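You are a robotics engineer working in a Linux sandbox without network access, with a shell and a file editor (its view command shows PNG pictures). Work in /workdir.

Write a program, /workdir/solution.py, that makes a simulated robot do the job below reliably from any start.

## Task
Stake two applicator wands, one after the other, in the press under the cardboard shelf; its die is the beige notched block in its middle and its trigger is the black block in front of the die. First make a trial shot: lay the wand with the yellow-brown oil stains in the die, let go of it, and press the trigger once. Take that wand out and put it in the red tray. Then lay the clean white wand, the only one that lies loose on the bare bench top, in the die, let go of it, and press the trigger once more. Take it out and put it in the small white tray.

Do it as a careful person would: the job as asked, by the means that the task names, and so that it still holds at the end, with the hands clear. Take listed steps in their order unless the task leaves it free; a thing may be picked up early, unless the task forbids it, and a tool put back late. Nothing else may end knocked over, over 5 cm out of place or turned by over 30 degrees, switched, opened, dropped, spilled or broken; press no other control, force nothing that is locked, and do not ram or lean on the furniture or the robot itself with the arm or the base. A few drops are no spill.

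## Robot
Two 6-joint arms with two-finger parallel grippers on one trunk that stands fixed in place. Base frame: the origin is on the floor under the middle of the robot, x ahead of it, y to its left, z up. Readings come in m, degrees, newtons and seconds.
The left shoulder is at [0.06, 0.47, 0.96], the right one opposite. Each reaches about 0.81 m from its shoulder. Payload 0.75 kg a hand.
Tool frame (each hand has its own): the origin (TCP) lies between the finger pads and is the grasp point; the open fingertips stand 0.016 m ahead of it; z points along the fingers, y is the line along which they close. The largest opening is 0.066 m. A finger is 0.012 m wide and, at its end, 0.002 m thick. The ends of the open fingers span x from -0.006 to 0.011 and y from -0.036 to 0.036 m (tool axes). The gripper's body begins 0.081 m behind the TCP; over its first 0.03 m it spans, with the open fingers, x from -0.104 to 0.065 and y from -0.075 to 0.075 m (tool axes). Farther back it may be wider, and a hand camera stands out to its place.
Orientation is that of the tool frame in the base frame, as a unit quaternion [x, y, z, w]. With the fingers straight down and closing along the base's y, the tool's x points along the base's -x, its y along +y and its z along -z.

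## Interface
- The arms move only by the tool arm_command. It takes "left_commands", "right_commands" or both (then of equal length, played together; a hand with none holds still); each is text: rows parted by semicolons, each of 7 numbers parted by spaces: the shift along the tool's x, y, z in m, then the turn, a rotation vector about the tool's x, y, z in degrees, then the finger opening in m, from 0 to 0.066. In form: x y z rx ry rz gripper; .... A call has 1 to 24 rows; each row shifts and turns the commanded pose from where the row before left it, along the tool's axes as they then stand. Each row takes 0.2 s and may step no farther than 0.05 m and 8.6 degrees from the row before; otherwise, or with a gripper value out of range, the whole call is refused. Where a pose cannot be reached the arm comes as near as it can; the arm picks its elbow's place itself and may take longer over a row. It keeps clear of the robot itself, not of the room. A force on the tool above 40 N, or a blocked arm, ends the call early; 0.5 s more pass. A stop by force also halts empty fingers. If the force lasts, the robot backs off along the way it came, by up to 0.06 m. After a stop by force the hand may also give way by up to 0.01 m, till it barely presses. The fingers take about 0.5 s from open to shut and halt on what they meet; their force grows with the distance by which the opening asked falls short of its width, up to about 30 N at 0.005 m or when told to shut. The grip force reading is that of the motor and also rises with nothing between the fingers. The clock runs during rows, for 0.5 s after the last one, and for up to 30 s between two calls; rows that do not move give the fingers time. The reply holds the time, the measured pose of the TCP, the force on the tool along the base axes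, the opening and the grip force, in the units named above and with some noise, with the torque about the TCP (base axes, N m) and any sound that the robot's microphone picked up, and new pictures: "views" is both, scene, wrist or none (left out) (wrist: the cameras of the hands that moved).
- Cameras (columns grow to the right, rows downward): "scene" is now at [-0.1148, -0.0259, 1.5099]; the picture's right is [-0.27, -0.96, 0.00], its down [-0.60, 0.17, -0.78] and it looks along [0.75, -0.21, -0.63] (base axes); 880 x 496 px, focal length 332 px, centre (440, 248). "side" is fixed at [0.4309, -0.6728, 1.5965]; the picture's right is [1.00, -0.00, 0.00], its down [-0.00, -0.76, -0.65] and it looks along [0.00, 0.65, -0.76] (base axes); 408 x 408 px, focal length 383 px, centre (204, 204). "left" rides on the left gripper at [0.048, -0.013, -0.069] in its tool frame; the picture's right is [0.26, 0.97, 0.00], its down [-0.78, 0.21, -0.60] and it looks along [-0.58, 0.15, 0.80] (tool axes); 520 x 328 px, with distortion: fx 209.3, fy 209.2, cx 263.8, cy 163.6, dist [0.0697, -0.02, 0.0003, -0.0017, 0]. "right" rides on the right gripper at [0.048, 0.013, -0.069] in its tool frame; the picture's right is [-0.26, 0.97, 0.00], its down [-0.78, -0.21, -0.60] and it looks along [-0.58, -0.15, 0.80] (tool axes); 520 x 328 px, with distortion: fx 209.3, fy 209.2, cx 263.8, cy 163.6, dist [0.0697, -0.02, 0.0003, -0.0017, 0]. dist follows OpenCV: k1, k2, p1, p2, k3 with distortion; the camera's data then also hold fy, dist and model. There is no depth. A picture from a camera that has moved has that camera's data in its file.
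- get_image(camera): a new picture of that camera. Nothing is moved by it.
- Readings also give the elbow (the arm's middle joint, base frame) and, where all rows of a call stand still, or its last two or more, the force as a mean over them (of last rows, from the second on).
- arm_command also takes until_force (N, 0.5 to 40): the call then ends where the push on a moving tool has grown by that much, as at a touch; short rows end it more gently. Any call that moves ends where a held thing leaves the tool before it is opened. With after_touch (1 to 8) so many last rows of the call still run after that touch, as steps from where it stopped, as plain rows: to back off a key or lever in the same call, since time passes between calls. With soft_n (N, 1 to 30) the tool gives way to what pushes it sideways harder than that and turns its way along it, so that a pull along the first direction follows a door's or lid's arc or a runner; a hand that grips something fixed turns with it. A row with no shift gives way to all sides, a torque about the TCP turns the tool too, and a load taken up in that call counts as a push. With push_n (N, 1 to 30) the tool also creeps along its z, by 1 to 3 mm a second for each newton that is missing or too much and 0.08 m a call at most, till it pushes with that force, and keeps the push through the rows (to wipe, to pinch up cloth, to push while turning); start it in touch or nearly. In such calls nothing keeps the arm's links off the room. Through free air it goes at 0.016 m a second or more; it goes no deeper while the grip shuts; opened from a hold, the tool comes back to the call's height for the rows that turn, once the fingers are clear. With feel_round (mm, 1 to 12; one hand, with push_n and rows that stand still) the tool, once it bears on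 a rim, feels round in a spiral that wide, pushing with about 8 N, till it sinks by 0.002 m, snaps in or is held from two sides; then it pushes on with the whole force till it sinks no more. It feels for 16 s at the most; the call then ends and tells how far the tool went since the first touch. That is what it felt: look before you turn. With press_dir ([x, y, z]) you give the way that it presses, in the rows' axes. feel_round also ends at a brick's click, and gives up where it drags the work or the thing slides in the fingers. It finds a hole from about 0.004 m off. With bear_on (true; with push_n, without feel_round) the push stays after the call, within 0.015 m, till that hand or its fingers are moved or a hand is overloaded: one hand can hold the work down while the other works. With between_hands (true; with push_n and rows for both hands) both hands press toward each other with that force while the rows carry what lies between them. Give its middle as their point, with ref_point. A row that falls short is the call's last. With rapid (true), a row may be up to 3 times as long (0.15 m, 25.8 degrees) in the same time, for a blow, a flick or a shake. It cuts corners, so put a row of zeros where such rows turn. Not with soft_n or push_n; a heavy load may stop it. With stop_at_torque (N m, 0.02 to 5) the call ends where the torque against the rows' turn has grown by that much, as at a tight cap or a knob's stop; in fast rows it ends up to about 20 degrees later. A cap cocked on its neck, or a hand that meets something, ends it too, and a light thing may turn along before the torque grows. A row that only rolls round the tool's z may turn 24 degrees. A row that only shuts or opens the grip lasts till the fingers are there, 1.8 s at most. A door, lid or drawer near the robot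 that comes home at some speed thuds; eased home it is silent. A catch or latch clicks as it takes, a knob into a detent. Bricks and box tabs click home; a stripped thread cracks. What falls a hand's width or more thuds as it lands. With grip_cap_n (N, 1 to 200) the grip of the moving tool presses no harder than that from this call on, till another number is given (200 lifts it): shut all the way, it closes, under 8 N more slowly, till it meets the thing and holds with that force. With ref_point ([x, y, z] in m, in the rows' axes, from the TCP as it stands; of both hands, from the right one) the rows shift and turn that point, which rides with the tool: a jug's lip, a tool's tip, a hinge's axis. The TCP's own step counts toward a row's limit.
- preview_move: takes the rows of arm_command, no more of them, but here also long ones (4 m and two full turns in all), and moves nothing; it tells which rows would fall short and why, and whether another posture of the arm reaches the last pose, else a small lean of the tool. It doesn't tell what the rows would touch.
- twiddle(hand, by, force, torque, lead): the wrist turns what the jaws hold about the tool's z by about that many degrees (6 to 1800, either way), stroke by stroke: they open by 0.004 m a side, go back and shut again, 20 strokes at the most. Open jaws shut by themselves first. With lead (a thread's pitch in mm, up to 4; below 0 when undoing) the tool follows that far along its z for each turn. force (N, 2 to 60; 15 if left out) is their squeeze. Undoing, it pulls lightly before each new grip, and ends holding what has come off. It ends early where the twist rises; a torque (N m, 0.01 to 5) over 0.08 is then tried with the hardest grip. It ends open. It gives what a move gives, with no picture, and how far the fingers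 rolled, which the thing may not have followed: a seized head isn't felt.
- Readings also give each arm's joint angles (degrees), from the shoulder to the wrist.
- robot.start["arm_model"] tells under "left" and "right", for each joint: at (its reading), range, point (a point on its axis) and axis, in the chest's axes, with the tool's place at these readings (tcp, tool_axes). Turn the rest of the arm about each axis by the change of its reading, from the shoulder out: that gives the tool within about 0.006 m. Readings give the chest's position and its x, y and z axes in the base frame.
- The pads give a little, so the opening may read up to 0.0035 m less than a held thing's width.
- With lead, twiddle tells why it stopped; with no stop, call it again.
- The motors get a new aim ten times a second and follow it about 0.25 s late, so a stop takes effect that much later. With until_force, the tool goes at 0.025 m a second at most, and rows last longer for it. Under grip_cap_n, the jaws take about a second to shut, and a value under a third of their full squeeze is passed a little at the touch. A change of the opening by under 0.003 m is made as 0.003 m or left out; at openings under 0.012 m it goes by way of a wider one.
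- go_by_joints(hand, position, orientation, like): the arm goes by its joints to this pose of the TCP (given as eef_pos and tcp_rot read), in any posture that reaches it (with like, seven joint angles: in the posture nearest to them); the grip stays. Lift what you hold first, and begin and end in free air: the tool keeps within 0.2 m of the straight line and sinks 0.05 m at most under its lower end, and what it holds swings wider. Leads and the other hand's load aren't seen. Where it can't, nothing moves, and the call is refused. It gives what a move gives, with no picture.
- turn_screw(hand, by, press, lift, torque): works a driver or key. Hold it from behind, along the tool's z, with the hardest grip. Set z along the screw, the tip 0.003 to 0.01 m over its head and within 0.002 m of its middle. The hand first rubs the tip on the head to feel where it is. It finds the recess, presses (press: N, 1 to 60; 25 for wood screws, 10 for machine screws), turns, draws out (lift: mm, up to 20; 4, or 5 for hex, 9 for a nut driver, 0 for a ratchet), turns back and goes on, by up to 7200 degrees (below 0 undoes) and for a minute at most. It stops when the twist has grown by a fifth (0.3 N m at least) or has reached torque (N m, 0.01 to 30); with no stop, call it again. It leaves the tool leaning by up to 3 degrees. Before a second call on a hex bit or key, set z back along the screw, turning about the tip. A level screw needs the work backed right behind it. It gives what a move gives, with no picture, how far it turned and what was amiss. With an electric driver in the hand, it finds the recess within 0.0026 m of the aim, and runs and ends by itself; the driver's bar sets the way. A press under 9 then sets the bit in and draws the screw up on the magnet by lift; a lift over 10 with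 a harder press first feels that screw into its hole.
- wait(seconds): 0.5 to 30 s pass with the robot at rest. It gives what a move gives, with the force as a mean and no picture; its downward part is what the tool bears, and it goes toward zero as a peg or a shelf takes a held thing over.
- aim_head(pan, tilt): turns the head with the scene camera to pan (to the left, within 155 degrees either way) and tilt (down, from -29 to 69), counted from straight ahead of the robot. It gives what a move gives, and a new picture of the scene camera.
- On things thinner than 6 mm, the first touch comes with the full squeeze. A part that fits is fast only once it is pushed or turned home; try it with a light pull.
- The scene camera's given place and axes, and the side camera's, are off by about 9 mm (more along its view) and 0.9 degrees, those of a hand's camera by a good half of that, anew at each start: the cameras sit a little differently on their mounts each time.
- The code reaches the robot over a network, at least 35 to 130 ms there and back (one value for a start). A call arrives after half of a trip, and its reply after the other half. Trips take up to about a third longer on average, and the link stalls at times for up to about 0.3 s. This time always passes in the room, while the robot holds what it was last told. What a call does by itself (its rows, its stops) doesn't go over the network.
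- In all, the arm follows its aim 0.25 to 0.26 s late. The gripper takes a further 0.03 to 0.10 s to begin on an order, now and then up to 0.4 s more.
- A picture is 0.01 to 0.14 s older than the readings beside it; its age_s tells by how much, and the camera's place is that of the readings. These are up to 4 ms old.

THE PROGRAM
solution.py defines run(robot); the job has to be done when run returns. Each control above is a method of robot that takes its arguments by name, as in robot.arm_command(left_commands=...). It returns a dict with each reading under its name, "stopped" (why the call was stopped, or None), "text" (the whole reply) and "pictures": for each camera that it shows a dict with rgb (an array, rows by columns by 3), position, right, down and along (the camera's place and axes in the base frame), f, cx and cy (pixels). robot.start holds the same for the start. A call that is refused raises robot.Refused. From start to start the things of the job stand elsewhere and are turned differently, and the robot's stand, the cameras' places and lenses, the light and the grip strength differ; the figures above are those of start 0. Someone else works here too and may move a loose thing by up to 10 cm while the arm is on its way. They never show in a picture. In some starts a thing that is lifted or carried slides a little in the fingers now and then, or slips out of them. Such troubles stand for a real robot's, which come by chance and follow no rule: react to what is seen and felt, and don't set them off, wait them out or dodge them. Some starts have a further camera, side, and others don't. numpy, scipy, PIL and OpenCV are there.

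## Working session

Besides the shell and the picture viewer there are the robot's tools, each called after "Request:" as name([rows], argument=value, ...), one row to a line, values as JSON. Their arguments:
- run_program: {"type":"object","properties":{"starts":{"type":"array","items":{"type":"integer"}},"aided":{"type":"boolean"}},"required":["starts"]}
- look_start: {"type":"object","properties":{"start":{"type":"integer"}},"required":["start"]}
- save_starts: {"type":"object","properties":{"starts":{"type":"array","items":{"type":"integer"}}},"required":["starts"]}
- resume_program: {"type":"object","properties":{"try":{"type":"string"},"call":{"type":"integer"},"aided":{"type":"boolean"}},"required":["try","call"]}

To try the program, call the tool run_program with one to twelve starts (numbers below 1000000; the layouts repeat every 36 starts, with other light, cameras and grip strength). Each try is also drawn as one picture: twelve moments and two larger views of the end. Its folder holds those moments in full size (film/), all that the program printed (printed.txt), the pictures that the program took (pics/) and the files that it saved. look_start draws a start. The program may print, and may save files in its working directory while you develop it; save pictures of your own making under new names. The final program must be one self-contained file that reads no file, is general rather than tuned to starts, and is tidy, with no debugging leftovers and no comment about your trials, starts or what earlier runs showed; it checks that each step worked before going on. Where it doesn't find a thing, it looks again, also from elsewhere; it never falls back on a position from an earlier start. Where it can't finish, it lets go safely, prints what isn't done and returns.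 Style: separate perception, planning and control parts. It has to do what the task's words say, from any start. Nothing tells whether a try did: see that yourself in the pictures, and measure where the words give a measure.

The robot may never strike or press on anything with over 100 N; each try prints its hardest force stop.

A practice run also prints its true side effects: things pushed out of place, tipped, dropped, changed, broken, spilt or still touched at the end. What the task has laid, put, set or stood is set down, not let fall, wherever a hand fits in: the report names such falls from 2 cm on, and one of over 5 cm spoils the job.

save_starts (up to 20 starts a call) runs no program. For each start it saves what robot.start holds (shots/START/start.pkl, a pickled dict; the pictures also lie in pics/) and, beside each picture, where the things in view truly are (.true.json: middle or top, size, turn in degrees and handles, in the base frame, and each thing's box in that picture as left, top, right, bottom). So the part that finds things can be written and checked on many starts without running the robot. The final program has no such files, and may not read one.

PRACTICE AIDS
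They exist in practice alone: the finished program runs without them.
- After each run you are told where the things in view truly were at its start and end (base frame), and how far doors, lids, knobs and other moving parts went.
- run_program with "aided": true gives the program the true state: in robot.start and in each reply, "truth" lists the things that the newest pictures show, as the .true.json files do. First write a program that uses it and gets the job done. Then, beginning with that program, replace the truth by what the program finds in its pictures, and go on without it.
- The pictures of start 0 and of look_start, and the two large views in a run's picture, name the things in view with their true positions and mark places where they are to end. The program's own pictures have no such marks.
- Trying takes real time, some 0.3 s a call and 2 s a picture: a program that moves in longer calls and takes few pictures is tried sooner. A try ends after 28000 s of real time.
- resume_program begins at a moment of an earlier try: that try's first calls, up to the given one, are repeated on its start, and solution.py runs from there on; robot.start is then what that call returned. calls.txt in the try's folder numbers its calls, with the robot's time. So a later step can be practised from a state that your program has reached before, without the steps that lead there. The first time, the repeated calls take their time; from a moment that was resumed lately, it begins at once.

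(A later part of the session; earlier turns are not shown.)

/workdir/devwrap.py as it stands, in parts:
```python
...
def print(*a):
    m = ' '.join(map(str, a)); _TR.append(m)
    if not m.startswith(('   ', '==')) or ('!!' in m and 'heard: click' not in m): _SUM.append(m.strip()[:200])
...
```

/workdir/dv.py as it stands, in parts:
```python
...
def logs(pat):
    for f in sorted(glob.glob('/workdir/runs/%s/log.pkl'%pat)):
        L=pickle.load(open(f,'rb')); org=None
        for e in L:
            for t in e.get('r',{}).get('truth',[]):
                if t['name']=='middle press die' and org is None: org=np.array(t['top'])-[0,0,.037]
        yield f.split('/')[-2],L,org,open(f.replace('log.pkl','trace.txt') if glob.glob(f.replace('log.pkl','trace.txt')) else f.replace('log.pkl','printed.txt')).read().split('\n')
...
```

Request:
run_program(starts=[60025,60043,60020,60016], aided=true)

```text
start 60025: the program ran to its end; ended at 627 s after 330 calls; force stops 0; side effects: none; picture: runs/051_start60025/film.png
truly, at the start (base frame, m): oil-stained wand middle [0.515, -0.397, 0.759], turned 0.0 degrees; middle press die top [0.535, -0.093, 0.787], turned -90.0 degrees; middle press trigger middle [0.524, -0.105, 0.785], slid to -0.0 (shut 0.0, open 0.003); reject tray middle [0.627, -0.394, 0.767], turned -1.0 degrees; applicator wand middle [0.545, 0.216, 0.759], turned -71.0 degrees; weighing tray middle [0.65, 0.285, 0.76], turned 0.0 degrees; staking pin middle [0.561, -0.172, 0.796], slid to -0.0 (shut 0.0, open 0.006); flocked tip middle [0.511, 0.205, 0.759], turned -71.0 degrees; masking tape roll middle [0.654, 0.158, 0.803], turned -20.0 degrees; square bottle cap middle [0.535, 0.327, 0.763], turned -42.0 degrees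; wide tape roll middle [0.653, 0.156, 0.772], turned -70.0 degrees; wand stem middle [0.746, 0.069, 0.905], turned 128.0 degrees; wand stem middle [0.746, -0.048, 0.905], turned 146.0 degrees; wand stem middle [0.758, 0.019, 0.905], turned 118.0 degrees; wand stem middle [0.744, 0.045, 0.905], turned -72.0 degrees; wand stem middle [0.771, -0.049, 0.905], turned 178.0 degrees
truly, at the end (base frame, m): oil-stained wand middle [0.624, -0.404, 0.762], turned 108.0 degrees; middle press die top [0.535, -0.093, 0.787], turned -90.0 degrees; middle press trigger middle [0.524, -0.105, 0.785], slid to -0.0 (shut 0.0, open 0.003); reject tray middle [0.627, -0.394, 0.767], turned -1.0 degrees; applicator wand middle [0.644, 0.277, 0.762], turned -135.0 degrees; weighing tray middle [0.651, 0.285, 0.76], turned 0.0 degrees; square bottle cap middle [0.535, 0.327, 0.763], turned -42.0 degrees; masking tape roll middle [0.654, 0.158, 0.803], turned -20.0 degrees; wide tape roll middle [0.653, 0.156, 0.772], turned -70.0 degrees; staking pin middle [0.561, -0.039, 0.796], slid to -0.0 (shut 0.0, open 0.006); flocked tip middle [0.675, 0.261, 0.758], turned -137.0 degrees; fan head middle [0.592, 0.522, 0.878], turned to -0.0 degrees (shut 0.0, open 45.0); wand stem middle [0.746, 0.069, 0.905], turned 128.0 degrees; fan rotor middle [0.592, 0.528, 0.88], turned to 0.0 degrees (shut 0.0, open 360.0); tissue pack middle [0.667, 0.402, 0.767], turned -8.0 degrees; wand stem middle [0.744, 0.045, 0.905], turned -72.0 degrees
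truly, parts that move: middle press trigger slides from 0 (shut) to 3 (open) mm: -0 at the start, -0 to 2.6 on the way, -0 at the end; staking pin slides from 0 (shut) to 6 (open) mm: -0 at the start, -0 to 4.9 on the way, -0 at the end; fan head turns from 0 (shut) to 45 (open) degrees: -0 at the start, -0 to -0 on the way, -0 at the end; fan rotor turns from 0 (shut) to 360 (open) degrees: 0 at the start, 0 to 0 on the way, 0 at the end; middle press air lever turns from 90 (shut) to 0 (open) degrees: 0 at the start, 0 to 0 on the way, 0 at the end; fan switch slides from 0 (shut) to 12 (open) mm: 0 at the start, 0 to 0 on the way, 0 at the end; stapler arm turns from 0 (shut) to 9 (open) degrees: -0 at the start, -0 to -0 on the way, -0 at the end
die#98 [ 1  1 46] t90 | die#100 [ 1  1 46] t90 | CLICK#113 | die#125 [ 1  1 46] t90 | tray#164 [  89 -311   12] t96 | die#257 [ 1 -1 46] t90 | die#259 [ 1 -1 46] t90 | CLICK#271 | die#284 [ 1 -1 46] t90 | tray#329 [109 370  12] t96 | both wands are staked and in their trays | calls 330 cpu 93

start 60043: the program ran to its end; ended at 577 s after 312 calls; force stops 0; side effects: none; picture: runs/051_start60043/film.png
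truly, at the start (base frame, m): oil-stained wand middle [0.515, -0.397, 0.759], turned 0.0 degrees; middle press die top [0.535, -0.093, 0.787], turned -90.0 degrees; middle press trigger middle [0.524, -0.105, 0.785], slid to -0.0 (shut 0.0, open 0.003); reject tray middle [0.644, -0.401, 0.767], turned 146.0 degrees; applicator wand middle [0.545, 0.216, 0.759], turned -71.0 degrees; weighing tray middle [0.65, 0.285, 0.76], turned 0.0 degrees; staking pin middle [0.561, -0.172, 0.796], slid to -0.0 (shut 0.0, open 0.006); flocked tip middle [0.511, 0.205, 0.759], turned -71.0 degrees; masking tape roll middle [0.654, 0.158, 0.803], turned -20.0 degrees; square bottle cap middle [0.535, 0.327, 0.763], turned -42.0 degrees; wide tape roll middle [0.653, 0.156, 0.772], turned -70.0 degrees; wand stem middle [0.746, 0.069, 0.905], turned 128.0 degrees; wand stem middle [0.746, -0.048, 0.905], turned 146.0 degrees; wand stem middle [0.758, 0.019, 0.905], turned 118.0 degrees; wand stem middle [0.744, 0.045, 0.905], turned -72.0 degrees
truly, at the end (base frame, m): oil-stained wand middle [0.645, -0.409, 0.763], turned -164.0 degrees; middle press die top [0.535, -0.093, 0.787], turned -90.0 degrees; middle press trigger middle [0.524, -0.105, 0.785], slid to -0.0 (shut 0.0, open 0.003); reject tray middle [0.644, -0.401, 0.767], turned 146.0 degrees; applicator wand middle [0.641, 0.285, 0.762], turned 97.0 degrees; weighing tray middle [0.65, 0.285, 0.76], turned 0.0 degrees; square bottle cap middle [0.535, 0.327, 0.763], turned -42.0 degrees; masking tape roll middle [0.654, 0.158, 0.803], turned -20.0 degrees; wide tape roll middle [0.653, 0.156, 0.772], turned -70.0 degrees; staking pin middle [0.561, -0.039, 0.796], slid to -0.0 (shut 0.0, open 0.006); flocked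 tip middle [0.675, 0.278, 0.758], turned 96.0 degrees; fan head middle [0.592, 0.522, 0.878], turned to -0.0 degrees (shut 0.0, open 45.0); wand stem middle [0.746, 0.069, 0.905], turned 128.0 degrees; fan rotor middle [0.592, 0.528, 0.88], turned to 0.0 degrees (shut 0.0, open 360.0); tissue pack middle [0.667, 0.402, 0.767], turned -8.0 degrees; wand stem middle [0.744, 0.045, 0.905], turned -72.0 degrees
truly, parts that move: middle press trigger slides from 0 (shut) to 3 (open) mm: -0 at the start, -0 to 1.7 on the way, -0 at the end; staking pin slides from 0 (shut) to 6 (open) mm: -0 at the start, -0 to 5 on the way, -0 at the end; fan head turns from 0 (shut) to 45 (open) degrees: -0 at the start, -0 to -0 on the way, -0 at the end; fan rotor turns from 0 (shut) to 360 (open) degrees: 0 at the start, 0 to 0 on the way, 0 at the end; middle press air lever turns from 90 (shut) to 0 (open) degrees: 0 at the start, 0 to 0 on the way, 0 at the end; fan switch slides from 0 (shut) to 12 (open) mm: 0 at the start, 0 to 0 on the way, 0 at the end
die#87 [ 1  0 46] t90 | die#89 [ 1  0 46] t90 | CLICK#102 | die#111 [ 2  0 46] t90 | tray#150 [ 110 -316   13] t90 | die#248 [ 0  0 46] t90 | die#250 [ 0  0 46] t90 | CLICK#261 | die#273 [ 1  0 46] t90 | tray#311 [106 378  12] t96 | both wands are staked and in their trays | calls 312 cpu 103

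start 60020: the program ran to its end; ended at 610 s after 366 calls; force stops 0; side effects: none; picture: runs/051_start60020/film.png
truly, at the start (base frame, m): oil-stained wand middle [0.515, -0.347, 0.759], turned 0.0 degrees; middle press die top [0.535, -0.043, 0.787], turned -90.0 degrees; middle press trigger middle [0.524, -0.055, 0.785], slid to -0.0 (shut 0.0, open 0.003); reject tray middle [0.714, -0.452, 0.767], turned 142.0 degrees; applicator wand middle [0.544, 0.266, 0.759], turned -71.0 degrees; weighing tray middle [0.65, 0.335, 0.76], turned 0.0 degrees; flocked tip middle [0.511, 0.255, 0.759], turned -71.0 degrees; staking pin middle [0.561, -0.122, 0.796], slid to -0.0 (shut 0.0, open 0.006); masking tape roll middle [0.654, 0.208, 0.803], turned -20.0 degrees; square bottle cap middle [0.535, 0.377, 0.763], turned -42.0 degrees; wide tape roll middle [0.653, 0.206, 0.772], turned -70.0 degrees; wand stem middle [0.746, 0.119, 0.905], turned 128.0 degrees; wand stem middle [0.758, 0.07, 0.905], turned 118.0 degrees; wand stem middle [0.744, 0.095, 0.905], turned -72.0 degrees; wand stem middle [0.746, 0.002, 0.905], turned 146.0 degrees
truly, at the end (base frame, m): oil-stained wand middle [0.721, -0.445, 0.762], turned 78.0 degrees; middle press die top [0.535, -0.043, 0.787], turned -90.0 degrees; middle press trigger middle [0.524, -0.055, 0.785], slid to -0.0 (shut 0.0, open 0.003); reject tray middle [0.714, -0.452, 0.767], turned 142.0 degrees; applicator wand middle [0.638, 0.344, 0.762], turned 108.0 degrees; weighing tray middle [0.65, 0.335, 0.76], turned 0.0 degrees; square bottle cap middle [0.535, 0.377, 0.763], turned -42.0 degrees; masking tape roll middle [0.654, 0.208, 0.803], turned -20.0 degrees; wide tape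 roll middle [0.653, 0.206, 0.772], turned -70.0 degrees; staking pin middle [0.561, 0.011, 0.796], slid to -0.0 (shut 0.0, open 0.006); flocked tip middle [0.673, 0.344, 0.758], turned 107.0 degrees; wand stem middle [0.746, 0.119, 0.905], turned 128.0 degrees; fan head middle [0.592, 0.572, 0.878], turned to -0.0 degrees (shut 0.0, open 45.0); fan rotor middle [0.592, 0.578, 0.88], turned to 0.0 degrees (shut 0.0, open 360.0); tissue pack middle [0.667, 0.452, 0.767], turned -8.0 degrees; wand stem middle [0.744, 0.095, 0.905], turned -72.0 degrees
truly, parts that move: middle press trigger slides from 0 (shut) to 3 (open) mm: -0 at the start, -0 to 2.2 on the way, -0 at the end; staking pin slides from 0 (shut) to 6 (open) mm: -0 at the start, -0 to 4.9 on the way, -0 at the end; fan head turns from 0 (shut) to 45 (open) degrees: -0 at the start, -0 to -0 on the way, -0 at the end; fan rotor turns from 0 (shut) to 360 (open) degrees: 0 at the start, 0 to 0 on the way, 0 at the end; middle press air lever turns from 90 (shut) to 0 (open) degrees: 0 at the start, 0 to 0 on the way, 0 at the end; fan switch slides from 0 (shut) to 12 (open) mm: 0 at the start, 0 to 0 on the way, 0 at the end
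die#98 [ 0 -1 46] t90 | die#100 [ 0 -1 46] t90 | CLICK#112 | die#123 [ 0  1 46] t90 | tray#161 [ 186 -402   12] t96 | die#275 [ 2  1 46] t90 | die#277 [ 2  1 46] t90 | CLICK#288 | die#301 [ 2  0 46] t90 | tray#365 [103 387  12] t96 | both wands are staked and in their trays | calls 366 cpu 105

start 60016: the program ran to its end; ended at 572 s after 321 calls; force stops 0; side effects: none; picture: runs/051_start60016/film.png
truly, at the start (base frame, m): oil-stained wand middle [0.465, -0.247, 0.759], turned 0.0 degrees; middle press die top [0.485, 0.057, 0.787], turned -90.0 degrees; middle press trigger middle [0.474, 0.045, 0.785], slid to -0.0 (shut 0.0, open 0.003); reject tray middle [0.584, -0.36, 0.767], turned -56.0 degrees; applicator wand middle [0.494, 0.366, 0.759], turned -71.0 degrees; weighing tray middle [0.622, 0.421, 0.76], turned 180.0 degrees; staking pin middle [0.511, -0.022, 0.796], slid to -0.0 (shut 0.0, open 0.006); flocked tip middle [0.465, -0.282, 0.759], turned 0.0 degrees; staking pin middle [0.511, 0.111, 0.796], slid to -0.0 (shut 0.0, open 0.006); flocked tip middle [0.461, 0.355, 0.759], turned -71.0 degrees; wand stem middle [0.696, 0.102, 0.905], turned 146.0 degrees; middle press air lever middle [0.736, -0.268, 0.794], turned to 0.0 degrees (shut 90.0, open 0.0); wand stem middle [0.696, 0.219, 0.905], turned 128.0 degrees; masking tape roll middle [0.604, 0.308, 0.803], turned -20.0 degrees; wand stem middle [0.708, 0.17, 0.905], turned 118.0 degrees; wand stem middle [0.721, 0.101, 0.905], turned 178.0 degrees
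truly, at the end (base frame, m): oil-stained wand middle [0.591, -0.357, 0.762], turned 71.0 degrees; middle press die top [0.485, 0.057, 0.787], turned -90.0 degrees; middle press trigger middle [0.474, 0.045, 0.785], slid to -0.0 (shut 0.0, open 0.003); reject tray middle [0.584, -0.36, 0.767], turned -56.0 degrees; applicator wand middle [0.584, 0.433, 0.762], turned 97.0 degrees; weighing tray middle [0.591, 0.441, 0.76], turned 178.0 degrees; square bottle cap middle [0.485, 0.477, 0.763], turned -42.0 degrees; masking tape roll middle [0.604, 0.308, 0.803], turned -20.0 degrees; wide tape roll middle [0.603, 0.306, 0.772], turned -70.0 degrees; staking pin middle [0.511, 0.111, 0.796], slid to -0.0 (shut 0.0, open 0.006); flocked tip middle [0.618, 0.427, 0.758], turned 98.0 degrees; wand stem middle [0.696, 0.219, 0.905], turned 128.0 degrees; fan head middle [0.542, 0.672, 0.878], turned to -0.0 degrees (shut 0.0, open 45.0); fan rotor middle [0.542, 0.678, 0.88], turned to 0.0 degrees (shut 0.0, open 360.0); wand stem middle [0.694, 0.195, 0.905], turned -72.0 degrees; tissue pack middle [0.617, 0.552, 0.767], turned -8.0 degrees
truly, parts that move: middle press trigger slides from 0 (shut) to 3 (open) mm: -0 at the start, -0 to 2.4 on the way, -0 at the end; staking pin slides from 0 (shut) to 6 (open) mm: -0 at the start, -0 to 4.9 on the way, -0 at the end; middle press air lever turns from 90 (shut) to 0 (open) degrees: 0 at the start, 0 to 0 on the way, 0 at the end; fan head turns from 0 (shut) to 45 (open) degrees: -0 at the start, -0 to -0 on the way, -0 at the end; fan rotor turns from 0 (shut) to 360 (open) degrees: 0 at the start, 0 to 0 on the way, 0 at the end; fan switch slides from 0 (shut) to 12 (open) mm: 0 at the start, 0 to 0 on the way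, 0 at the end; stapler arm turns from 0 (shut) to 9 (open) degrees: -0 at the start, -0 to -0 on the way, -0 at the end
die#88 [ 1 -1 46] t90 | die#90 [ 1 -1 46] t90 | CLICK#102 | die#111 [ 0  1 46] t90 | tray#150 [ 106 -414   12] t96 | die#244 [ 1 -1 46] t90 | die#247 [ 1 -1 46] t90 | CLICK#262 | die#272 [ 2  0 46] t90 | tray#320 [ 99 376  12] t96 | both wands are staked and in their trays | calls 321 cpu 94
```

```bash
cd /workdir; python t84.py "051*"; cat dv.py; cat > t90.py <<'E'
from dv import *
for pat in sys.argv[1:]:
  for name,L,org,T in logs(pat):
    secs=[(l,int(l.split('#')[1])) for l in T if l.startswith('==')]
    last={}
    for e in L:
        if 'r' not in e: continue
        for t in e['r'].get('truth',[]) or []:
            if t['name'] in ('weighing tray','reject tray','square bottle cap','masking tape roll','wide tape roll','tissue pack'):
                c=np.array(t['centre']); 
                if t['name'] in last and np.linalg.norm(c-last[t['name']][0])>.0015:
                    print(name,t['name'],'moved',((c-last[t['name']][0])*1000).round(),'between',last[t['name']][1],e['n'],[s for s in secs if s[1]<e['n']][-1][0])
                last[t['name']]=(c,e['n'])
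E
python t90.py "051*"
```

```text
051_start60016 intool y z | gap | dz per call from closing | trig per call
 r 127  0.1 13.9 | 17.1 17.1 |  0.0  0.0  1.3  5.8 | 0.0 0.0 0.0 0.0 | yaw 0.0 0.0 0.0 
 l 283  0.8 12.4 | 17.4 17.4 | -1.4  0.0  0.2  1.7 | 0.0 0.1 0.0 0.0 | yaw 0.0 0.0 1.0 
  press 88 0.3(Fz6) 1.4(Fz6) 2.4C(Fz6) | [ 1 -1 46] y1 t90 -> [ 0  1 46] y0 t90
  press 245 0.4(Fz4) 1.0(Fz6) 0.9(Fz5) 2.3C(Fz6) | [ 106 -414   12] y-19 t96 -> [ 106 -414   12] y-19 t96
051_start60020 intool y z | gap | dz per call from closing | trig per call
 r 135  0.2 12.4 | 17.5 17.5 | -0.4  0.0  0.7  0.3 | 0.0 0.0 0.0 0.0 | yaw -1.0 -2.0 -2.0 
 l 316 -0.8 14.2 | 17.2 16.8 | -1.6  1.3  0.0  0.5 | 1.3 0.0 0.0 0.0 | yaw -1.0 -2.0 -2.0 
  press 98 0.5(Fz4) 2.2C(Fz5) | [ 0 -1 46] y2 t90 -> [ 0  1 46] y-1 t90
  press 275 0.2(Fz6) 1.8C(Fz7) 1.4(Fz-4) | [ 186 -402   12] y-12 t96 -> [ 186 -402   12] y-12 t96
051_start60025 intool y z | gap | dz per call from closing | trig per call
 r 138 -0.7 12.8 | 17.4 17.4 | -0.1 -0.1  0.2  1.0 | 0.0 0.0 0.0 0.0 | yaw -1.0 0.0 0.0 
 l 296 -0.3 15.7 | 16.9 16.9 |  1.3 -0.2  7.0 41.2 | 0.0 0.0 0.0 0.0 | yaw 1.0 3.0 11.0 
  press 98 0.4(Fz6) 0.9(Fz6) 1.9C(Fz8) 1.3(Fz-9) | [ 1  1 46] y0 t90 -> [ 1  1 46] y-1 t90
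  press 257 0.3(Fz6) 1.6(Fz7) 2.6C(Fz7) 0.8(Fz-7) | [  89 -311   12] y18 t96 -> [  89 -311   12] y18 t96
051_start60043 intool y z | gap | dz per call from closing | trig per call
 r 122  1.0 12.4 | 17.4 17.4 | -0.7 -0.2  0.6  0.6 | 0.0 0.2 0.0 0.0 | yaw -1.0 -1.0 -1.0 
 l 285 -0.5 14.9 | 17.4 17.4 |  0.0  0.3 -0.2  1.2 | 0.0 0.0 0.0 0.0 | yaw 1.0 4.0 4.0 
  press 87 0.6(Fz6) 1.4C(Fz6) | [ 1  0 46] y-1 t90 -> [ 2  0 46] y-1 t90
  press 248 1.1(Fz6) 1.7C(Fz6) | [ 110 -316   13] y-74 t90 -> [ 110 -316   13] y-74 t90
import pickle, json, glob, time, sys
exec(''.join(open(f).read() for f in sorted(glob.glob('/workdir/src/[1-5]_*.py'))))
np.set_printoptions(precision=3, suppress=True, linewidth=170)
def draw(view,Qs,s=2,box=None,g=1.,text=''):
    im=cv2.resize((255*(view.rgb[:,:,::-1]/255.)**g).astype(np.uint8),None,fx=s,fy=s,interpolation=cv2.INTER_CUBIC)
    for Q,col in zip(Qs,[(0,0,255),(0,200,0),(255,100,0),(255,0,255),(0,200,255)]*3):
        for u in Q: cv2.circle(im,tuple(np.rint(((u+.5)*s-.5)*8).astype(int).tolist()),6,col,-1,cv2.LINE_AA,3)
    if box is not None: x,y,w,h=box; x=max(0,min(x,520-w)); y=max(0,min(y,328-h)); im=im[int(y*s):int(y*s)+int(h*s),int(x*s):int(x*s)+int(w*s)].copy()
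    cv2.putText(im,text,(3,14),0,0.45,(0,0,0),3); cv2.putText(im,text,(3,14),0,0.45,(0,255,255),1)
    return im
def sheet(ims,cols,out='/workdir/tmp/m1.png'):
    h=max(i.shape[0] for i in ims); w=max(i.shape[1] for i in ims)
    ims=[cv2.copyMakeBorder(i,0,h-i.shape[0],0,w-i.shape[1],0) for i in ims]
    while len(ims)%cols: ims.append(np.zeros_like(ims[0]))
    cv2.imwrite(out,np.vstack([np.hstack(ims[i:i+cols]) for i in range(0,len(ims),cols)]))
def tr(r,name):
    for t in r.get('truth',[]):
        if t['name']==name: return t
def true_start(s,name):
    for f in glob.glob('/workdir/shots/%d/pics/*.true.json'%(s%36)):
        for t in json.load(open(f))['things']:
            if t['name']==name: return t
U6=np.array([1000]*3+[180/np.pi]*3)
def dataset():
    for o in pickle.load(open('/workdir/tmp/set.pkl','rb')):
        if o['k']==0: est=Estimator(o['side'],o['st'])
        est.keep(Fit(*o['after'])); v=View(o['r'],o['side']); v.cover(v.fingers,est.seen(v,MOUNT)); yield o,est,v
def true_wand(s,side,org):
    w=true_start(s,'oil-stained wand' if side=='right' else 'applicator wand'); H=(w['yaw']-90)*DEG
    return frame(rot_z(H),np.array(w['centre'])-.017*np.array([np.cos(H),np.sin(H),0])-org)
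def logs(pat):
    for f in sorted(glob.glob('/workdir/runs/%s/log.pkl'%pat)):
        L=pickle.load(open(f,'rb')); org=None
        for e in L:
            for t in e.get('r',{}).get('truth',[]):
                if t['name']=='middle press die' and org is None: org=np.array(t['top'])-[0,0,.037]
        yield f.split('/')[-2],L,org,open(f.replace('log.pkl','trace.txt') if glob.glob(f.replace('log.pkl','trace.txt')) else f.replace('log.pkl','printed.txt')).read().split('\n')
def moment(L,n):
    """estimator and view just after take_in of picture n"""
    e=[e for e in L if e['n']==n and 'r' in e][0]; side=[k for k in e['r']['pictures'] if k in('left','right')][0]; v=View(e['r'],side)
    est=Estimator(side,L[0]['r']); now=[t for t in L if t['name']=='track' and t['side']==side and t['n']==n]
    later=[t for t in now if t['block'] not in (MOUNT,HELD) and 'before' in t]
    ts=[t for t in L if t['name']=='track' and t['side']==side and t['ok'] and (t['n']<n or t['n']==n and t['block'] in(MOUNT,HELD))]
    est.keep(Fit(*(later[0]['before'] if later else ts[-1]['fit']))); est.last_joints=v.joints
    v.cover(v.fingers,est.seen(v,MOUNT))
    if any(t['holding'] for t in now): v.cover(WAND,est.seen(v,HELD))
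    return est,v,e['r']
def wand_truth(r,side,org):
    t=tr(r,'oil-stained wand' if side=='right' else 'applicator wand')
    return None if t is None else (np.array(t['centre'])-org,t['yaw']-90,t['tilt']-90)
def pics_after(T,key):
    """numbers of pictures within each section of the trace that begins with key"""
    import re; out=[]; cur=None
    for l in T:
        if l.startswith('=='): 
            cur=[] if key in l else None
            if cur is not None: out.append(cur)
        elif cur is not None:
            m=re.match(r'\s+#(\d+) (lying|tray|held|press)',l)
            if m and int(m.group(1)) not in cur: cur.append(int(m.group(1)))
    return out
051_start60016 weighing tray moved [-31.  20.   0.] between 170 171 == left take_loose #164
051_start60025 weighing tray moved [ 2. -1.  0.] between 309 310 == left find_tray #300
```

```bash
cd /workdir; cat > t91.py <<'E'
from dv import *
name,L,org,T=next(logs(sys.argv[1])); a,b=map(int,sys.argv[2:4])
for e in L:
    if 'r' in e and a<=e['n']<=b:
        r=e['r']; s=sys.argv[4]
        print(e['n'],e['name'],np.array(r[s+'_eef_pos'])*1000-org*1000,r[s+'_opening'],r[s+'_contact_force'],[round(t['now']*1000,1) for t in r.get('truth',[]) if t['name'] in('staking pin','middle press trigger')], [l for l in r['text'].split('\n') if 'heard' in l], len(e['args'].get(s+'_commands','').split(';')))
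E
python t91.py 051_start60020 300 322 left; grep -n "take_from_die" -A32 runs/051_start60020/trace.txt | tail -36; cat src/4_control.py
```

```text
300 arm_command [-24.5  13.5 101.6] 0.0655 [-13.9, 21.0, 1.3] [-0.0, -0.0, -0.0] [] 15
301 arm_command [-24.6  13.3 101.4] 0.0655 [-13.8, 20.4, 1.4] [-0.0, -0.0, -0.0] [] 1
302 arm_command [-25.5  12.7  99.3] 0.0257 [-9.4, 12.8, 2.3] [-0.0, -0.0, -0.0] [] 1
303 arm_command [-25.5  12.6  99.4] 0.0257 [-8.5, 13.0, 1.7] [-0.0, -0.0, -0.0] [] 2
304 arm_command [-24.1   7.7  80.8] 0.0257 [-14.3, 19.2, 3.1] [-0.0, -0.0, -0.0] [] 3
305 arm_command [-24.    7.5  80.9] 0.0257 [-14.1, 18.2, 3.4] [-0.0, -0.0, -0.0] [] 1
306 arm_command [-23.7   6.2  72.2] 0.0257 [-13.5, 20.2, 3.1] [-0.0, -0.0, -0.0] [] 3
307 arm_command [-23.8   3.7  70.3] 0.0257 [-14.8, 22.0, 3.6] [-0.0, -0.0, -0.0] [] 3
308 arm_command [-24.1   4.4  71. ] 0.0257 [-3.0, 5.2, 3.4] [-0.0, -0.0, -0.0] [] 3
309 arm_command [-24.5   4.5  70.4] 0.0257 [-5.7, 9.2, 3.4] [-0.0, -0.0, -0.0] [] 3
310 arm_command [-24.6   4.4  70.2] 0.0257 [-6.2, 9.3, 3.6] [-0.0, -0.0, -0.0] [] 1
311 arm_command [-27.3   4.8  59.8] 0.0257 [-14.1, 20.0, 3.6] [-0.0, -0.0, -0.0] [] 3
312 arm_command [-23.7   1.   65.3] 0.0257 [-14.9, 22.6, 4.6] [-0.0, -0.0, -0.0] [] 3
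313 arm_command [-25.    1.6  60.6] 0.0257 [-13.6, 20.6, 3.3] [-0.0, -0.0, -0.0] [] 3
314 arm_command [-25.    1.5  60.6] 0.0257 [-7.3, 10.8, 3.9] [-0.0, -0.0, -0.0] [] 3
315 arm_command [-25.    1.4  60.5] 0.0257 [-7.4, 9.8, 4.3] [-0.0, -0.0, -0.0] [] 1
316 arm_command [-24.8   0.5  58.9] 0.0172 [7.7, -12.2, 2.3] [1.3, 4.1, 4.1] [] 1
317 arm_command [-24.9   1.2  60.2] 0.0168 [-16.2, 21.1, 3.8] [-0.0, -0.0, -0.0] [] 2
318 arm_command [-24.8   0.6  60.2] 0.0168 [10.5, -15.9, -6.2] [-0.0, -0.0, -0.0] [] 3
319 arm_command [-24.6   0.5  60.7] 0.0168 [14.9, -20.4, -5.1] [-0.0, -0.0, -0.0] [] 3
320 arm_command [-24.5   0.8  61.5] 0.0168 [7.9, -9.3, -8.5] [-0.0, -0.0, -0.0] [] 3
321 arm_command [-24.6   0.6  65. ] 0.0168 [14.3, -20.2, -7.5] [-0.0, -0.0, -0.0] [] 3
322 arm_command [-24.3  -0.6 108.8] 0.0168 [-1.1, 0.7, -7.3] [-0.0, -0.0, -0.0] [] 6
142-   #147 slide(1) ([ 153.8 -395.1   40.2] y-18 p30 r0) err [ 0.  5. -4.] rot 0.7 e56
143-   #148 creep ask [ 6.6 -7.  -8. ] got [ 5.7 -7.8 -7.8]
--
279:== left take_from_die #301
280-   #304 slide(1) ([-22.    8.5  78.9] y-1 p35 r-14) err [ 0.7 -0.2 -1.4] rot 0.5 e39
281-   #305 press q0.65 tool ([-21.1   8.1  77.8] y-1 p35 r-14)
282-   #305 lying q0.82 ([-13.7   0.2  46.1] h-1.1 d0.0) true [ 2  0 46] err [ 0.8 -0.1  0.1] tilt 90 intool [-12.5  -0.   31. ]
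283-   #306 creep ask [-1.  -1.9 -8.5] got [ 0.2 -1.2 -8.8]
284-   #307 creep ask [-1.2 -1.4 -2.7] got [-0.1 -2.5 -1.9]
285-   #308 creep ask [-1.1  0.9 -1.1] got [-0.3  0.8  0.7]
286-   #309 creep ask [-0.8  0.2 -1.8] got [-0.4  0.1 -0.6]
287-   #309 sink(4) ([-22.1   5.4  66. ] y-1 p35 r-14) err [ 0.4 -0.1  1.2] rot 0.8 e37
288-   #310 press q0.62 tool ([-21.9   5.1  67.2] y-1 p34 r-13)
289-   #310 lying q0.89 ([-13.7   0.3  46.2] h-1.1 d0.0) true [ 2  0 46] err [ 0.8 -0.   0.2] tilt 90 intool [-5.3 -0.4 22.5]
290-   #311 creep ask [-0.2 -1.4 -8.1] got [ -2.8   0.5 -10.4]
291-   #312 creepB ask [ 2.5 -2.6 -0.8] got [ 3.6 -3.8  5.4]
292-   #313 creep ask [-1.1  1.6 -4.8] got [-1.3  0.7 -4.7]
293-   #314 creep ask [ 0.2  0.5 -1.6] got [-0.  -0.1 -0. ]
294-   #314 sink(4) ([-22.2   2.9  56. ] y-1 p35 r-14) err [-0.2 -0.6  1.6] rot 0.8 e36
295-   #315 press q0.60 tool ([-21.9   2.3  57.6] y-1 p35 r-13)
296-   #315 lying q0.84 ([-13.7   0.3  46.2] h-1.2 d0.0) true [ 2  0 46] err [ 0.8 -0.   0.1] tilt 90 intool [ 0.2 -0.8 14.2]
297-   #317 fingers -> 16.8 force 9.7
298-   #321 lift_off(4) got [ 0.3 -0.6  4.8] e35
299-   #322 slide(1) ([-21.8   2.2 102.3] y-0 p34 r-13) err [ 1.  -1.9  3.7] rot 0.5 e32
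300-   #330 held q0.95 ([-11.6  -3.4  98.7] h-0.1 d0.3) true [ 3 -3 99] err [ 1.9 -0.4 -0.4] tilt 89 intool [ 0.5  0.2 14.3]
301-== left lay_in_tray #330
302-== left find_tray #330
303-   #331 travel(1) ([-90. 450. 200.] y30 p38 r0) err [ 0.1 -1.4  2.5] rot 0.9 e113
304-   #332 held q0.79 ([-82.4 453.6 191.5] h30.3 d-2.9) true [-67 463 190] err [-1.2 -1.1  2.3] tilt 85 intool [ 0.4  0.1 14.2]
305-   #332 tray q0.82 ([109.9 377.9   0.5] h0.1 d-0.0)
306-   #332 tray q0.39 ([ -1.2 519.   -0.4] h90.3 d0.0)
307-   #332 tray q0.38 ([ -1.7 519.3  -0.2] h-89.7 d-0.0)
308-   #332 tray q0.18 ([117.7 335.9  -0. ] h11.0 d0.0)
309-   #332 tray q0.82 ([109.9 377.9   0.5] h0.1 d-0.0)
310-   #333 travel(1) ([ 50.2 393.4  72.4] y1 p30 r-8) err [-1.6 -2.8 -0.1] rot 0.8 e88
311-   #341 held q0.88 ([ 58.7 389.2  62.7] h0.9 d5.1) true [ 77 386  61] err [-1.9  3.5  0.2] tilt 93 intool [ 0.3 -0.3 14.2]


# ======================================================================================
# Control
# ======================================================================================
SHOULDER_JOINT, ELBOW = 1, 2
BRACE = 0.25 * DEG  # taken off the shoulder's lead, this keeps the arm from sagging
GRIP_FORCE = 12


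def slack(joints):
    """How far each joint's command must lead for it to move forth, and for it to move back."""
    lifting = -2.95 + 0.0145 * joints[ELBOW] / DEG  # a straighter arm weighs more on the shoulder
    return DEG * np.array([[0.1, 0.4, 0.15, 0.15, 0.15, 0.15], [-0.1, lifting, -0.35, -0.15, -0.15, -0.15]])


class Arm:
    """Moves one arm through joint readings, leading each joint by what its friction takes."""

    def __init__(self, robot, side):
        self.robot, self.side = robot, side
        self.reply = robot.start
        self.command = read_pose(self.reply, side)
        self.opening = WIDE_OPEN
        self.clicks = 0  # heard, and not yet accounted for

    @property
    def joints(self):
        return inverse(self.side, read_pose(self.reply, self.side))

    @property
    def gap(self):
        return self.reply[self.side + "_opening"]

    def play(self, aims, **options):
        """Command these poses in turn. Tells whether the arm ran through without a stop."""
        rows = []
        for aim in aims:
            whole = step_of(inv(self.command) @ aim)
            for left in range(1 + int(max(norm(whole[:3]) / 0.045, norm(whole[3:]) / (8.2 * DEG))), 0, -1):
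                step = step_of(inv(self.command) @ aim) / left
                self.command = self.command @ nudge(step)
                rows.append(" ".join(f"{value:.6f}" for value in (*step[:3], *step[3:] / DEG, self.opening)))
        for first in range(0, len(rows), 24):
            self.reply = self.robot.arm_command(**{self.side + "_commands": "; ".join(rows[first:first + 24])},
                                                **options)
            self.clicks += any(line.startswith("heard") and "click" in line
                               for line in self.reply["text"].splitlines())
            if self.reply["stopped"] or "out of reach" in self.reply["text"]:
                self.command = read_pose(self.reply, self.side)
                return False
        return True

    def follow(self, path):
        """Go through these joint readings."""
        here = self.joints
        lead = inverse(self.side, self.command) - here
        aims = []
        for joints in path:
            forth, back = joints > here + 0.1 * DEG, joints < here - 0.1 * DEG
            lead = np.select([forth, back], slack(joints), lead)
            aims.append(forward(self.side, joints + lead))
            here = np.where(forth | back, joints, here)
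        return self.play(aims + aims[-1:])

    def creep(self, due, goal, braced=False):
        """A short step between two joint readings that also makes up for the arm's miss of the first.

        No joint is given a new lead, so none overshoots. The elbow, which would need long moves
        for small misses, leaves its share of the miss to the other joints. If the step is braced,
        the shoulder stays where it is.
        """
        miss = due - self.joints
        there = inv(forward(self.side, due))
        effects = np.array([step_of(there @ forward(self.side, due + step)) / 1e-5
                            for step in np.eye(6) * 1e-5]).T * np.repeat([1.0, 0.03], 3)[:, None]
        shares = np.linalg.lstsq(np.delete(effects, ELBOW, 1), effects[:, ELBOW], rcond=None)[0]
        step = goal - due + miss + np.insert(shares, ELBOW, -1) * miss[ELBOW]
        if braced:
            step[SHOULDER_JOINT] = -BRACE
        start = inverse(self.side, self.command)
        aims = [forward(self.side, start + step * share) for share in (0.5, 1, 1)]
        return self.play(aims)

    def lift_off(self, height):
        """Raise the hand by the shoulder alone. With its slack taken up, the hand cannot dip as it sets off."""
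        joints, command = self.joints, inverse(self.side, self.command)
        goal = forward(self.side, joints)[2, 3] + height
        command[SHOULDER_JOINT] = min(command[SHOULDER_JOINT], (joints + slack(joints)[1])[SHOULDER_JOINT])
        for _ in range(10):
            self.play([forward(self.side, command)] * 3)
            if read_pose(self.reply, self.side)[2, 3] > goal:
                break
            command[SHOULDER_JOINT] -= 0.3 * DEG

    def set_fingers(self, opening):
        """The arm jitters through all rows of a call that moves the fingers, so they get their time in another."""
        self.opening = opening
        return self.play([self.command], grip_cap_n=GRIP_FORCE) and self.play([self.command] * 2)

    def picture(self, takes):
        """The exposure varies and glare hides white things, so this is the least glaring of some takes."""
        views = []
        while len(views) < takes and all(view.glare.mean() > 0.03 for view in views):
            self.play([self.command], views="wrist")
            views.append(View(self.reply, self.side))
        return min(views, key=lambda view: view.glare.mean())
```

```bash
cd /workdir; grep -n "def settle" -A16 src_bak_w12a/4_control.py; grep -n "settle" src_bak_w12a/*.py final_w10.py; grep -n "def off_trigger" -A22 src/3_planning.py; ls runs | sed 's/_.*//' | uniq -c | tail -22; python t84.py "04[6-9]*" "050*" | grep -v press | cut -c1-140 | tail -90
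```

```text
86:    def settle(self):
87-        """Take the lead off the joints, or else the fingers' motion would shake them on by a millimetre or two."""
88-        self.play([forward(self.side, self.joints + RESTING_LEAD)])
89-
90-    def lift_off(self, height):
91-        """Raise the hand by the shoulder alone. With its slack taken up, the hand cannot dip as it sets off."""
92-        joints, command = self.joints, inverse(self.side, self.command)
93-        goal = forward(self.side, joints)[2, 3] + height
94-        command[SHOULDER_JOINT] = min(command[SHOULDER_JOINT], (joints + slack(joints)[1])[SHOULDER_JOINT])
95-        for _ in range(10):
96-            self.play([forward(self.side, command)] * 3)
97-            if read_pose(self.reply, self.side)[2, 3] > goal:
98-                break
99-            command[SHOULDER_JOINT] -= 0.3 * DEG
100-
101-    def set_fingers(self, opening):
102-        self.opening = opening
src_bak_w12a/4_control.py:86:    def settle(self):
src_bak_w12a/5_task.py:223:        self.arm.settle()
src_bak_w12a/5_task.py:262:        self.arm.settle()
108:def off_trigger(tool, gap, most):
109-    """By how much, at the most by this, open fingers must be raised to have this gap over the trigger."""
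110-    room = distances(transform(tool, hand_points(GRIP_GAP)[0]), np.eye(4), TRIGGER[None]).min()
111-    return np.clip(gap - room, 0, most)
112-
113-
114-def within_range(joints, grace=0.0):
115-    return bool(((joints > JOINT_RANGE[0] - grace) & (joints < JOINT_RANGE[1] + grace)).all())
116-
117-
118-class Planner:
119-    """Plans for one arm. All poses are in the station frame."""
120-
121-    def __init__(self, estimator):
122-        self.estimator = estimator
123-        self.outward = 1 if estimator.side == "left" else -1
124-        self.obstacles = {"workplace": (np.eye(4), WORKPLACE)}
125-
126-    def reaches(self, tool):
127-        return within_range(self.estimator.joints(tool))
128-
129-    def room(self, points, margins=0.0):
130-        return min((distances(points, *obstacle) - margins).min() for obstacle in self.obstacles.values())
      6 030
      8 031
      6 032
     10 033
      1 034
      1 035
      5 036
      1 037
      1 038
      1 039
      4 040
      4 041
      4 042
      3 043
      3 044
      2 045
      1 046
      1 047
      2 048
      2 049
      2 050
      4 051
046_start60025 intool y z | gap | dz per call from closing | trig per call
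047_start60014 intool y z | gap | dz per call from closing | trig per call
048_start60025 intool y z | gap | dz per call from closing | trig per call
048_start60043 intool y z | gap | dz per call from closing | trig per call
049_start60025 intool y z | gap | dz per call from closing | trig per call
 r 114 -0.1 11.9 | 17.6 17.6 | -1.5 -0.1 -0.1  0.2 | 0.0 0.1 0.2 0.0 | yaw 0.0 1.0 0.0 
 r 153 -1.3  9.5 | 17.6 17.6 | -0.3 -0.1 -0.2  0.6 | 0.5 0.5 0.6 0.3 | yaw -1.0 -2.0 -2.0 
 r 196 -0.2 11.7 | 17.4 17.4 | -0.4 -0.2  1.0  0.2 | 0.0 0.0 0.0 0.0 | yaw -1.0 -1.0 0.0 
 r 237  0.7 12.0 | 17.4 17.4 | -0.9 -0.2  0.2  0.4 | 0.0 0.1 0.0 0.0 | yaw 0.0 0.0 -1.0 
 r 277  0.2 11.8 | 17.4 17.4 | -1.1 -0.2  0.4  0.2 | 0.0 0.1 0.0 0.0 | yaw 1.0 1.0 0.0 
 r 319  0.6 12.1 | 17.4 17.4 | -0.8 -0.1  0.0  0.5 | 0.0 0.1 0.0 0.0 | yaw -1.0 0.0 -1.0 
 r 358 -1.0 11.0 | 17.6 17.6 | -0.6 -0.3  0.3  0.2 | 0.0 0.1 0.0 0.0 | yaw -2.0 0.0 0.0 
 l 490 -1.9 15.1 | 17.2 17.2 |  0.3  0.0  0.8  1.5 | 0.0 0.0 0.0 0.0 | yaw -1.0 2.0 3.0 
 l 526 -2.2 15.5 | 16.9 16.9 | -0.3  0.1  1.0  1.0 | 0.3 0.2 0.0 0.0 | yaw 2.0 7.0 7.0 
 l 561 -2.4 14.7 | 16.9 16.9 |  0.1  0.1  0.3  2.4 | 0.0 0.0 0.0 0.0 | yaw 0.0 6.0 7.0 
 l 602 -2.1 14.2 | 17.4 17.4 | -0.6 -0.1  0.2  3.9 | 0.8 1.0 0.8 0.0 | yaw 1.0 7.0 7.0 
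 l 640 -2.3 14.8 | 17.2 17.2 |  0.9  0.0  0.7  0.2 | 0.0 0.0 0.0 0.0 | yaw 0.0 5.0 5.0 
 l 678 -2.9 14.9 | 17.4 17.4 |  0.4 -0.2  1.1 -0.6 | 0.0 0.0 0.0 0.0 | yaw -1.0 4.0 5.0 
 l 716 -1.5 15.9 | 16.9 16.9 | -1.0  0.0  1.0  0.5 | 1.3 1.3 0.3 0.0 | yaw 5.0 11.0 10.0 
 l 760 -2.5 14.7 | 17.4 17.4 | -0.2  0.1  0.4 -0.6 | 0.0 0.0 0.0 0.2 | yaw 2.0 6.0 8.0 
 l 801 -1.5 15.5 | 16.9 16.9 | -0.9 -0.1  1.2  0.4 | 0.8 0.9 0.0 0.0 | yaw 7.0 -8.0 -7.0 
 l 838 -1.7 16.8 | 17.2 17.2 | -0.4 -0.1  0.6  0.9 | 0.0 0.0 0.0 0.0 | yaw 6.0 6.0 6.0 
 l 878 -3.0 16.0 | 17.6 17.6 | -0.4 -0.3 -0.1  0.4 | 0.0 0.0 0.0 0.0 | yaw 5.0 8.0 8.0 
049_start60043 intool y z | gap | dz per call from closing | trig per call
 r 104 -0.1 11.9 | 17.4 17.4 | -0.3  0.1  0.1  0.7 | 0.0 0.0 0.0 0.0 | yaw -1.0 -5.0 -5.0 
 r 145  0.6 12.4 | 17.8 17.8 | -0.9 -0.2  0.3  2.4 | 0.0 0.1 0.0 0.0 | yaw -1.0 -1.0 -1.0 
 r 181 -0.1 12.4 | 17.4 17.4 | -1.4 -0.1  0.5  1.7 | 0.1 0.2 0.0 0.0 | yaw 0.0 0.0 0.0 
 r 220 -1.0 11.7 | 17.4 17.4 |  0.4 -0.1  0.4  1.7 | 0.0 0.0 0.0 0.0 | yaw -1.0 -3.0 -3.0 
 r 258  1.6 12.6 | 17.4 17.4 | -0.5 -0.3  0.3  0.7 | 0.1 0.1 0.0 0.0 | yaw 0.0 -3.0 -2.0 
 r 296 -0.1 12.2 | 17.4 17.4 | -0.3 -0.2  0.4  1.1 | 0.0 0.0 0.0 0.0 | yaw -1.0 -1.0 -1.0 
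 r 335  0.7 12.3 | 17.4 17.4 | -0.6 -0.1  0.3  2.0 | 0.1 0.2 0.0 0.0 | yaw 0.0 0.0 1.0 
 l 465 -1.3 16.1 | 17.0 17.0 |  0.5 -0.3  0.1  1.2 | 0.0 0.0 0.0 0.0 | yaw 5.0 9.0 9.0 
 l 503 -2.6 15.8 | 16.6 16.6 |  1.2 -1.7  1.4  4.2 | 0.0 0.8 0.0 0.0 | yaw 0.0 2.0 2.0 
 l 540 -1.3 14.8 | 17.0 17.0 |  0.7  0.7  0.7  1.2 | 0.0 0.0 0.0 0.0 | yaw 1.0 1.0 1.0 
 l 578 -2.5 14.5 | 17.4 17.4 |  0.1  0.3  0.8  1.8 | 0.3 0.0 0.0 0.0 | yaw -1.0 2.0 2.0 
 l 617 -2.3 15.8 | 16.6 16.6 |  0.6 -0.7  1.3  2.7 | 0.0 0.7 0.0 0.0 | yaw 3.0 8.0 9.0 
 l 637 -2.6 14.6 | 17.8 17.4 |  0.4 -0.1 -0.3 -0.1 | 0.0 0.0 0.0 0.1 | yaw 3.0 8.0 8.0 
 l 680 -2.8 16.1 | 16.6 16.6 |  0.7  0.2  0.4  0.4 | 0.0 0.0 0.0 0.0 | yaw -1.0 6.0 8.0 
050_start60025 intool y z | gap | dz per call from closing | trig per call
 r 148  0.4 11.6 | 17.4 17.4 | -1.0 -0.1  0.4  0.2 | 0.4 0.4 0.0 0.0 | yaw 0.0 -1.0 -2.0 
 r 225  0.4 11.8 | 17.4 17.4 | -0.9 -0.2  0.2  1.4 | 0.0 0.0 0.0 0.0 | yaw 0.0 0.0 0.0 
 l 348  0.1 15.5 | 16.7 16.7 |  1.7 -0.2  1.0  1.1 | 0.0 0.0 0.0 0.0 | yaw 2.0 4.0 4.0 
 l 388  0.8 15.8 | 16.9 16.9 |  1.0 -0.3  3.4 43.7 | 0.0 0.2 0.0 0.0 | yaw 1.0 1.0 1.0 
 l 425 -0.5 15.6 | 17.2 17.2 |  0.4 -0.2  1.8 46.6 | 0.0 0.0 0.0 0.0 | yaw 1.0 2.0 2.0 
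 l 459  0.7 15.8 | 17.2 17.2 |  0.0  0.3  3.9 43.3 | 0.3 0.0 0.0 0.0 | yaw 0.0 0.0 0.0 
 l 496 -0.4 14.9 | 17.4 17.4 |  0.3 -0.2  1.9 46.0 | 0.0 0.0 0.0 0.0 | yaw 5.0 6.0 6.0 
 l 531  0.4 15.3 | 17.2 17.2 |  0.5 -0.2  1.7 47.1 | 0.0 0.0 0.0 0.0 | yaw 1.0 3.0 3.0 
 l 570 -1.3 16.7 | 16.5 16.5 |  0.3  0.0  3.1 46.0 | 0.0 0.0 0.0 0.0 | yaw 0.0 3.0 5.0 
 l 608 -0.0 15.4 | 17.2 17.2 | -0.2 -0.1  1.0  0.1 | 0.0 0.0 0.0 0.0 | yaw -1.0 0.0 0.0 
 l 646 -1.0 15.5 | 16.9 16.9 |  0.7  0.0  0.1  1.0 | 0.0 0.0 0.0 0.0 | yaw 1.0 3.0 3.0 
 l 687 -0.3 16.0 | 16.9 16.9 |  1.2 -0.3 -0.2  0.4 | 0.0 0.0 0.2 0.0 | yaw 0.0 3.0 3.0 
050_start60043 intool y z | gap | dz per call from closing | trig per call
 r 144 -0.8 11.9 | 17.4 17.4 | -1.8  0.3  0.3  1.9 | 0.0 0.0 0.0 0.0 | yaw 0.0 -1.0 -1.0 
 r 221 -0.3 12.5 | 17.4 17.4 | -1.2 -0.1  0.4  1.0 | 0.0 0.2 0.0 0.0 | yaw -2.0 -3.0 -3.0 
 l 351 -0.3 15.9 | 17.4 17.4 |  0.0 -0.7  1.1  2.9 | 0.0 0.0 0.0 0.0 | yaw 3.0 3.0 3.0 
 l 389  0.6 16.4 | 17.0 17.0 |  0.5 -0.2  6.3 43.2 | 0.0 0.0 0.0 0.0 | yaw 1.0 3.0 0.0 
 l 429 -0.2 16.0 | 16.6 16.6 | -0.1  0.1  0.3  4.2 | 0.0 0.0 0.0 0.0 | yaw 1.0 0.0 0.0 
 l 468 -0.1 16.1 | 17.0 17.0 |  0.1  0.0  4.0 44.3 | 0.0 0.0 0.0 0.0 | yaw 1.0 0.0 -1.0 
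 l 504 -0.5 16.3 | 17.0 17.0 |  0.0  0.5  1.7 44.6 | 0.5 0.0 0.0 0.0 | yaw 0.0 3.0 1.0 
 l 547  0.7 16.2 | 17.0 17.0 | -0.6  0.2  6.8 42.0 | 0.0 0.0 0.0 0.0 | yaw 1.0 0.0 0.0 
 l 587 -0.6 15.1 | 17.4 17.4 |  0.1  0.1  2.1 44.3 | 0.1 0.1 0.0 0.0 | yaw -2.0 0.0 -1.0 
 l 622 -1.0 15.8 | 17.0 17.0 | -0.5 -0.2  9.4 36.1 | 0.0 0.0 0.0 0.0 | yaw 5.0 4.0 4.0 
 l 662  0.5 15.2 | 17.0 17.0 |  0.3 -0.9  2.0 46.5 | 0.0 0.9 0.0 0.0 | yaw -1.0 -1.0 -1.0 
 l 698 -0.0 15.7 | 17.0 17.0 | -0.2 -0.4  3.5 42.5 | 0.0 0.0 0.0 0.0 | yaw 0.0 0.0 0.0 
```

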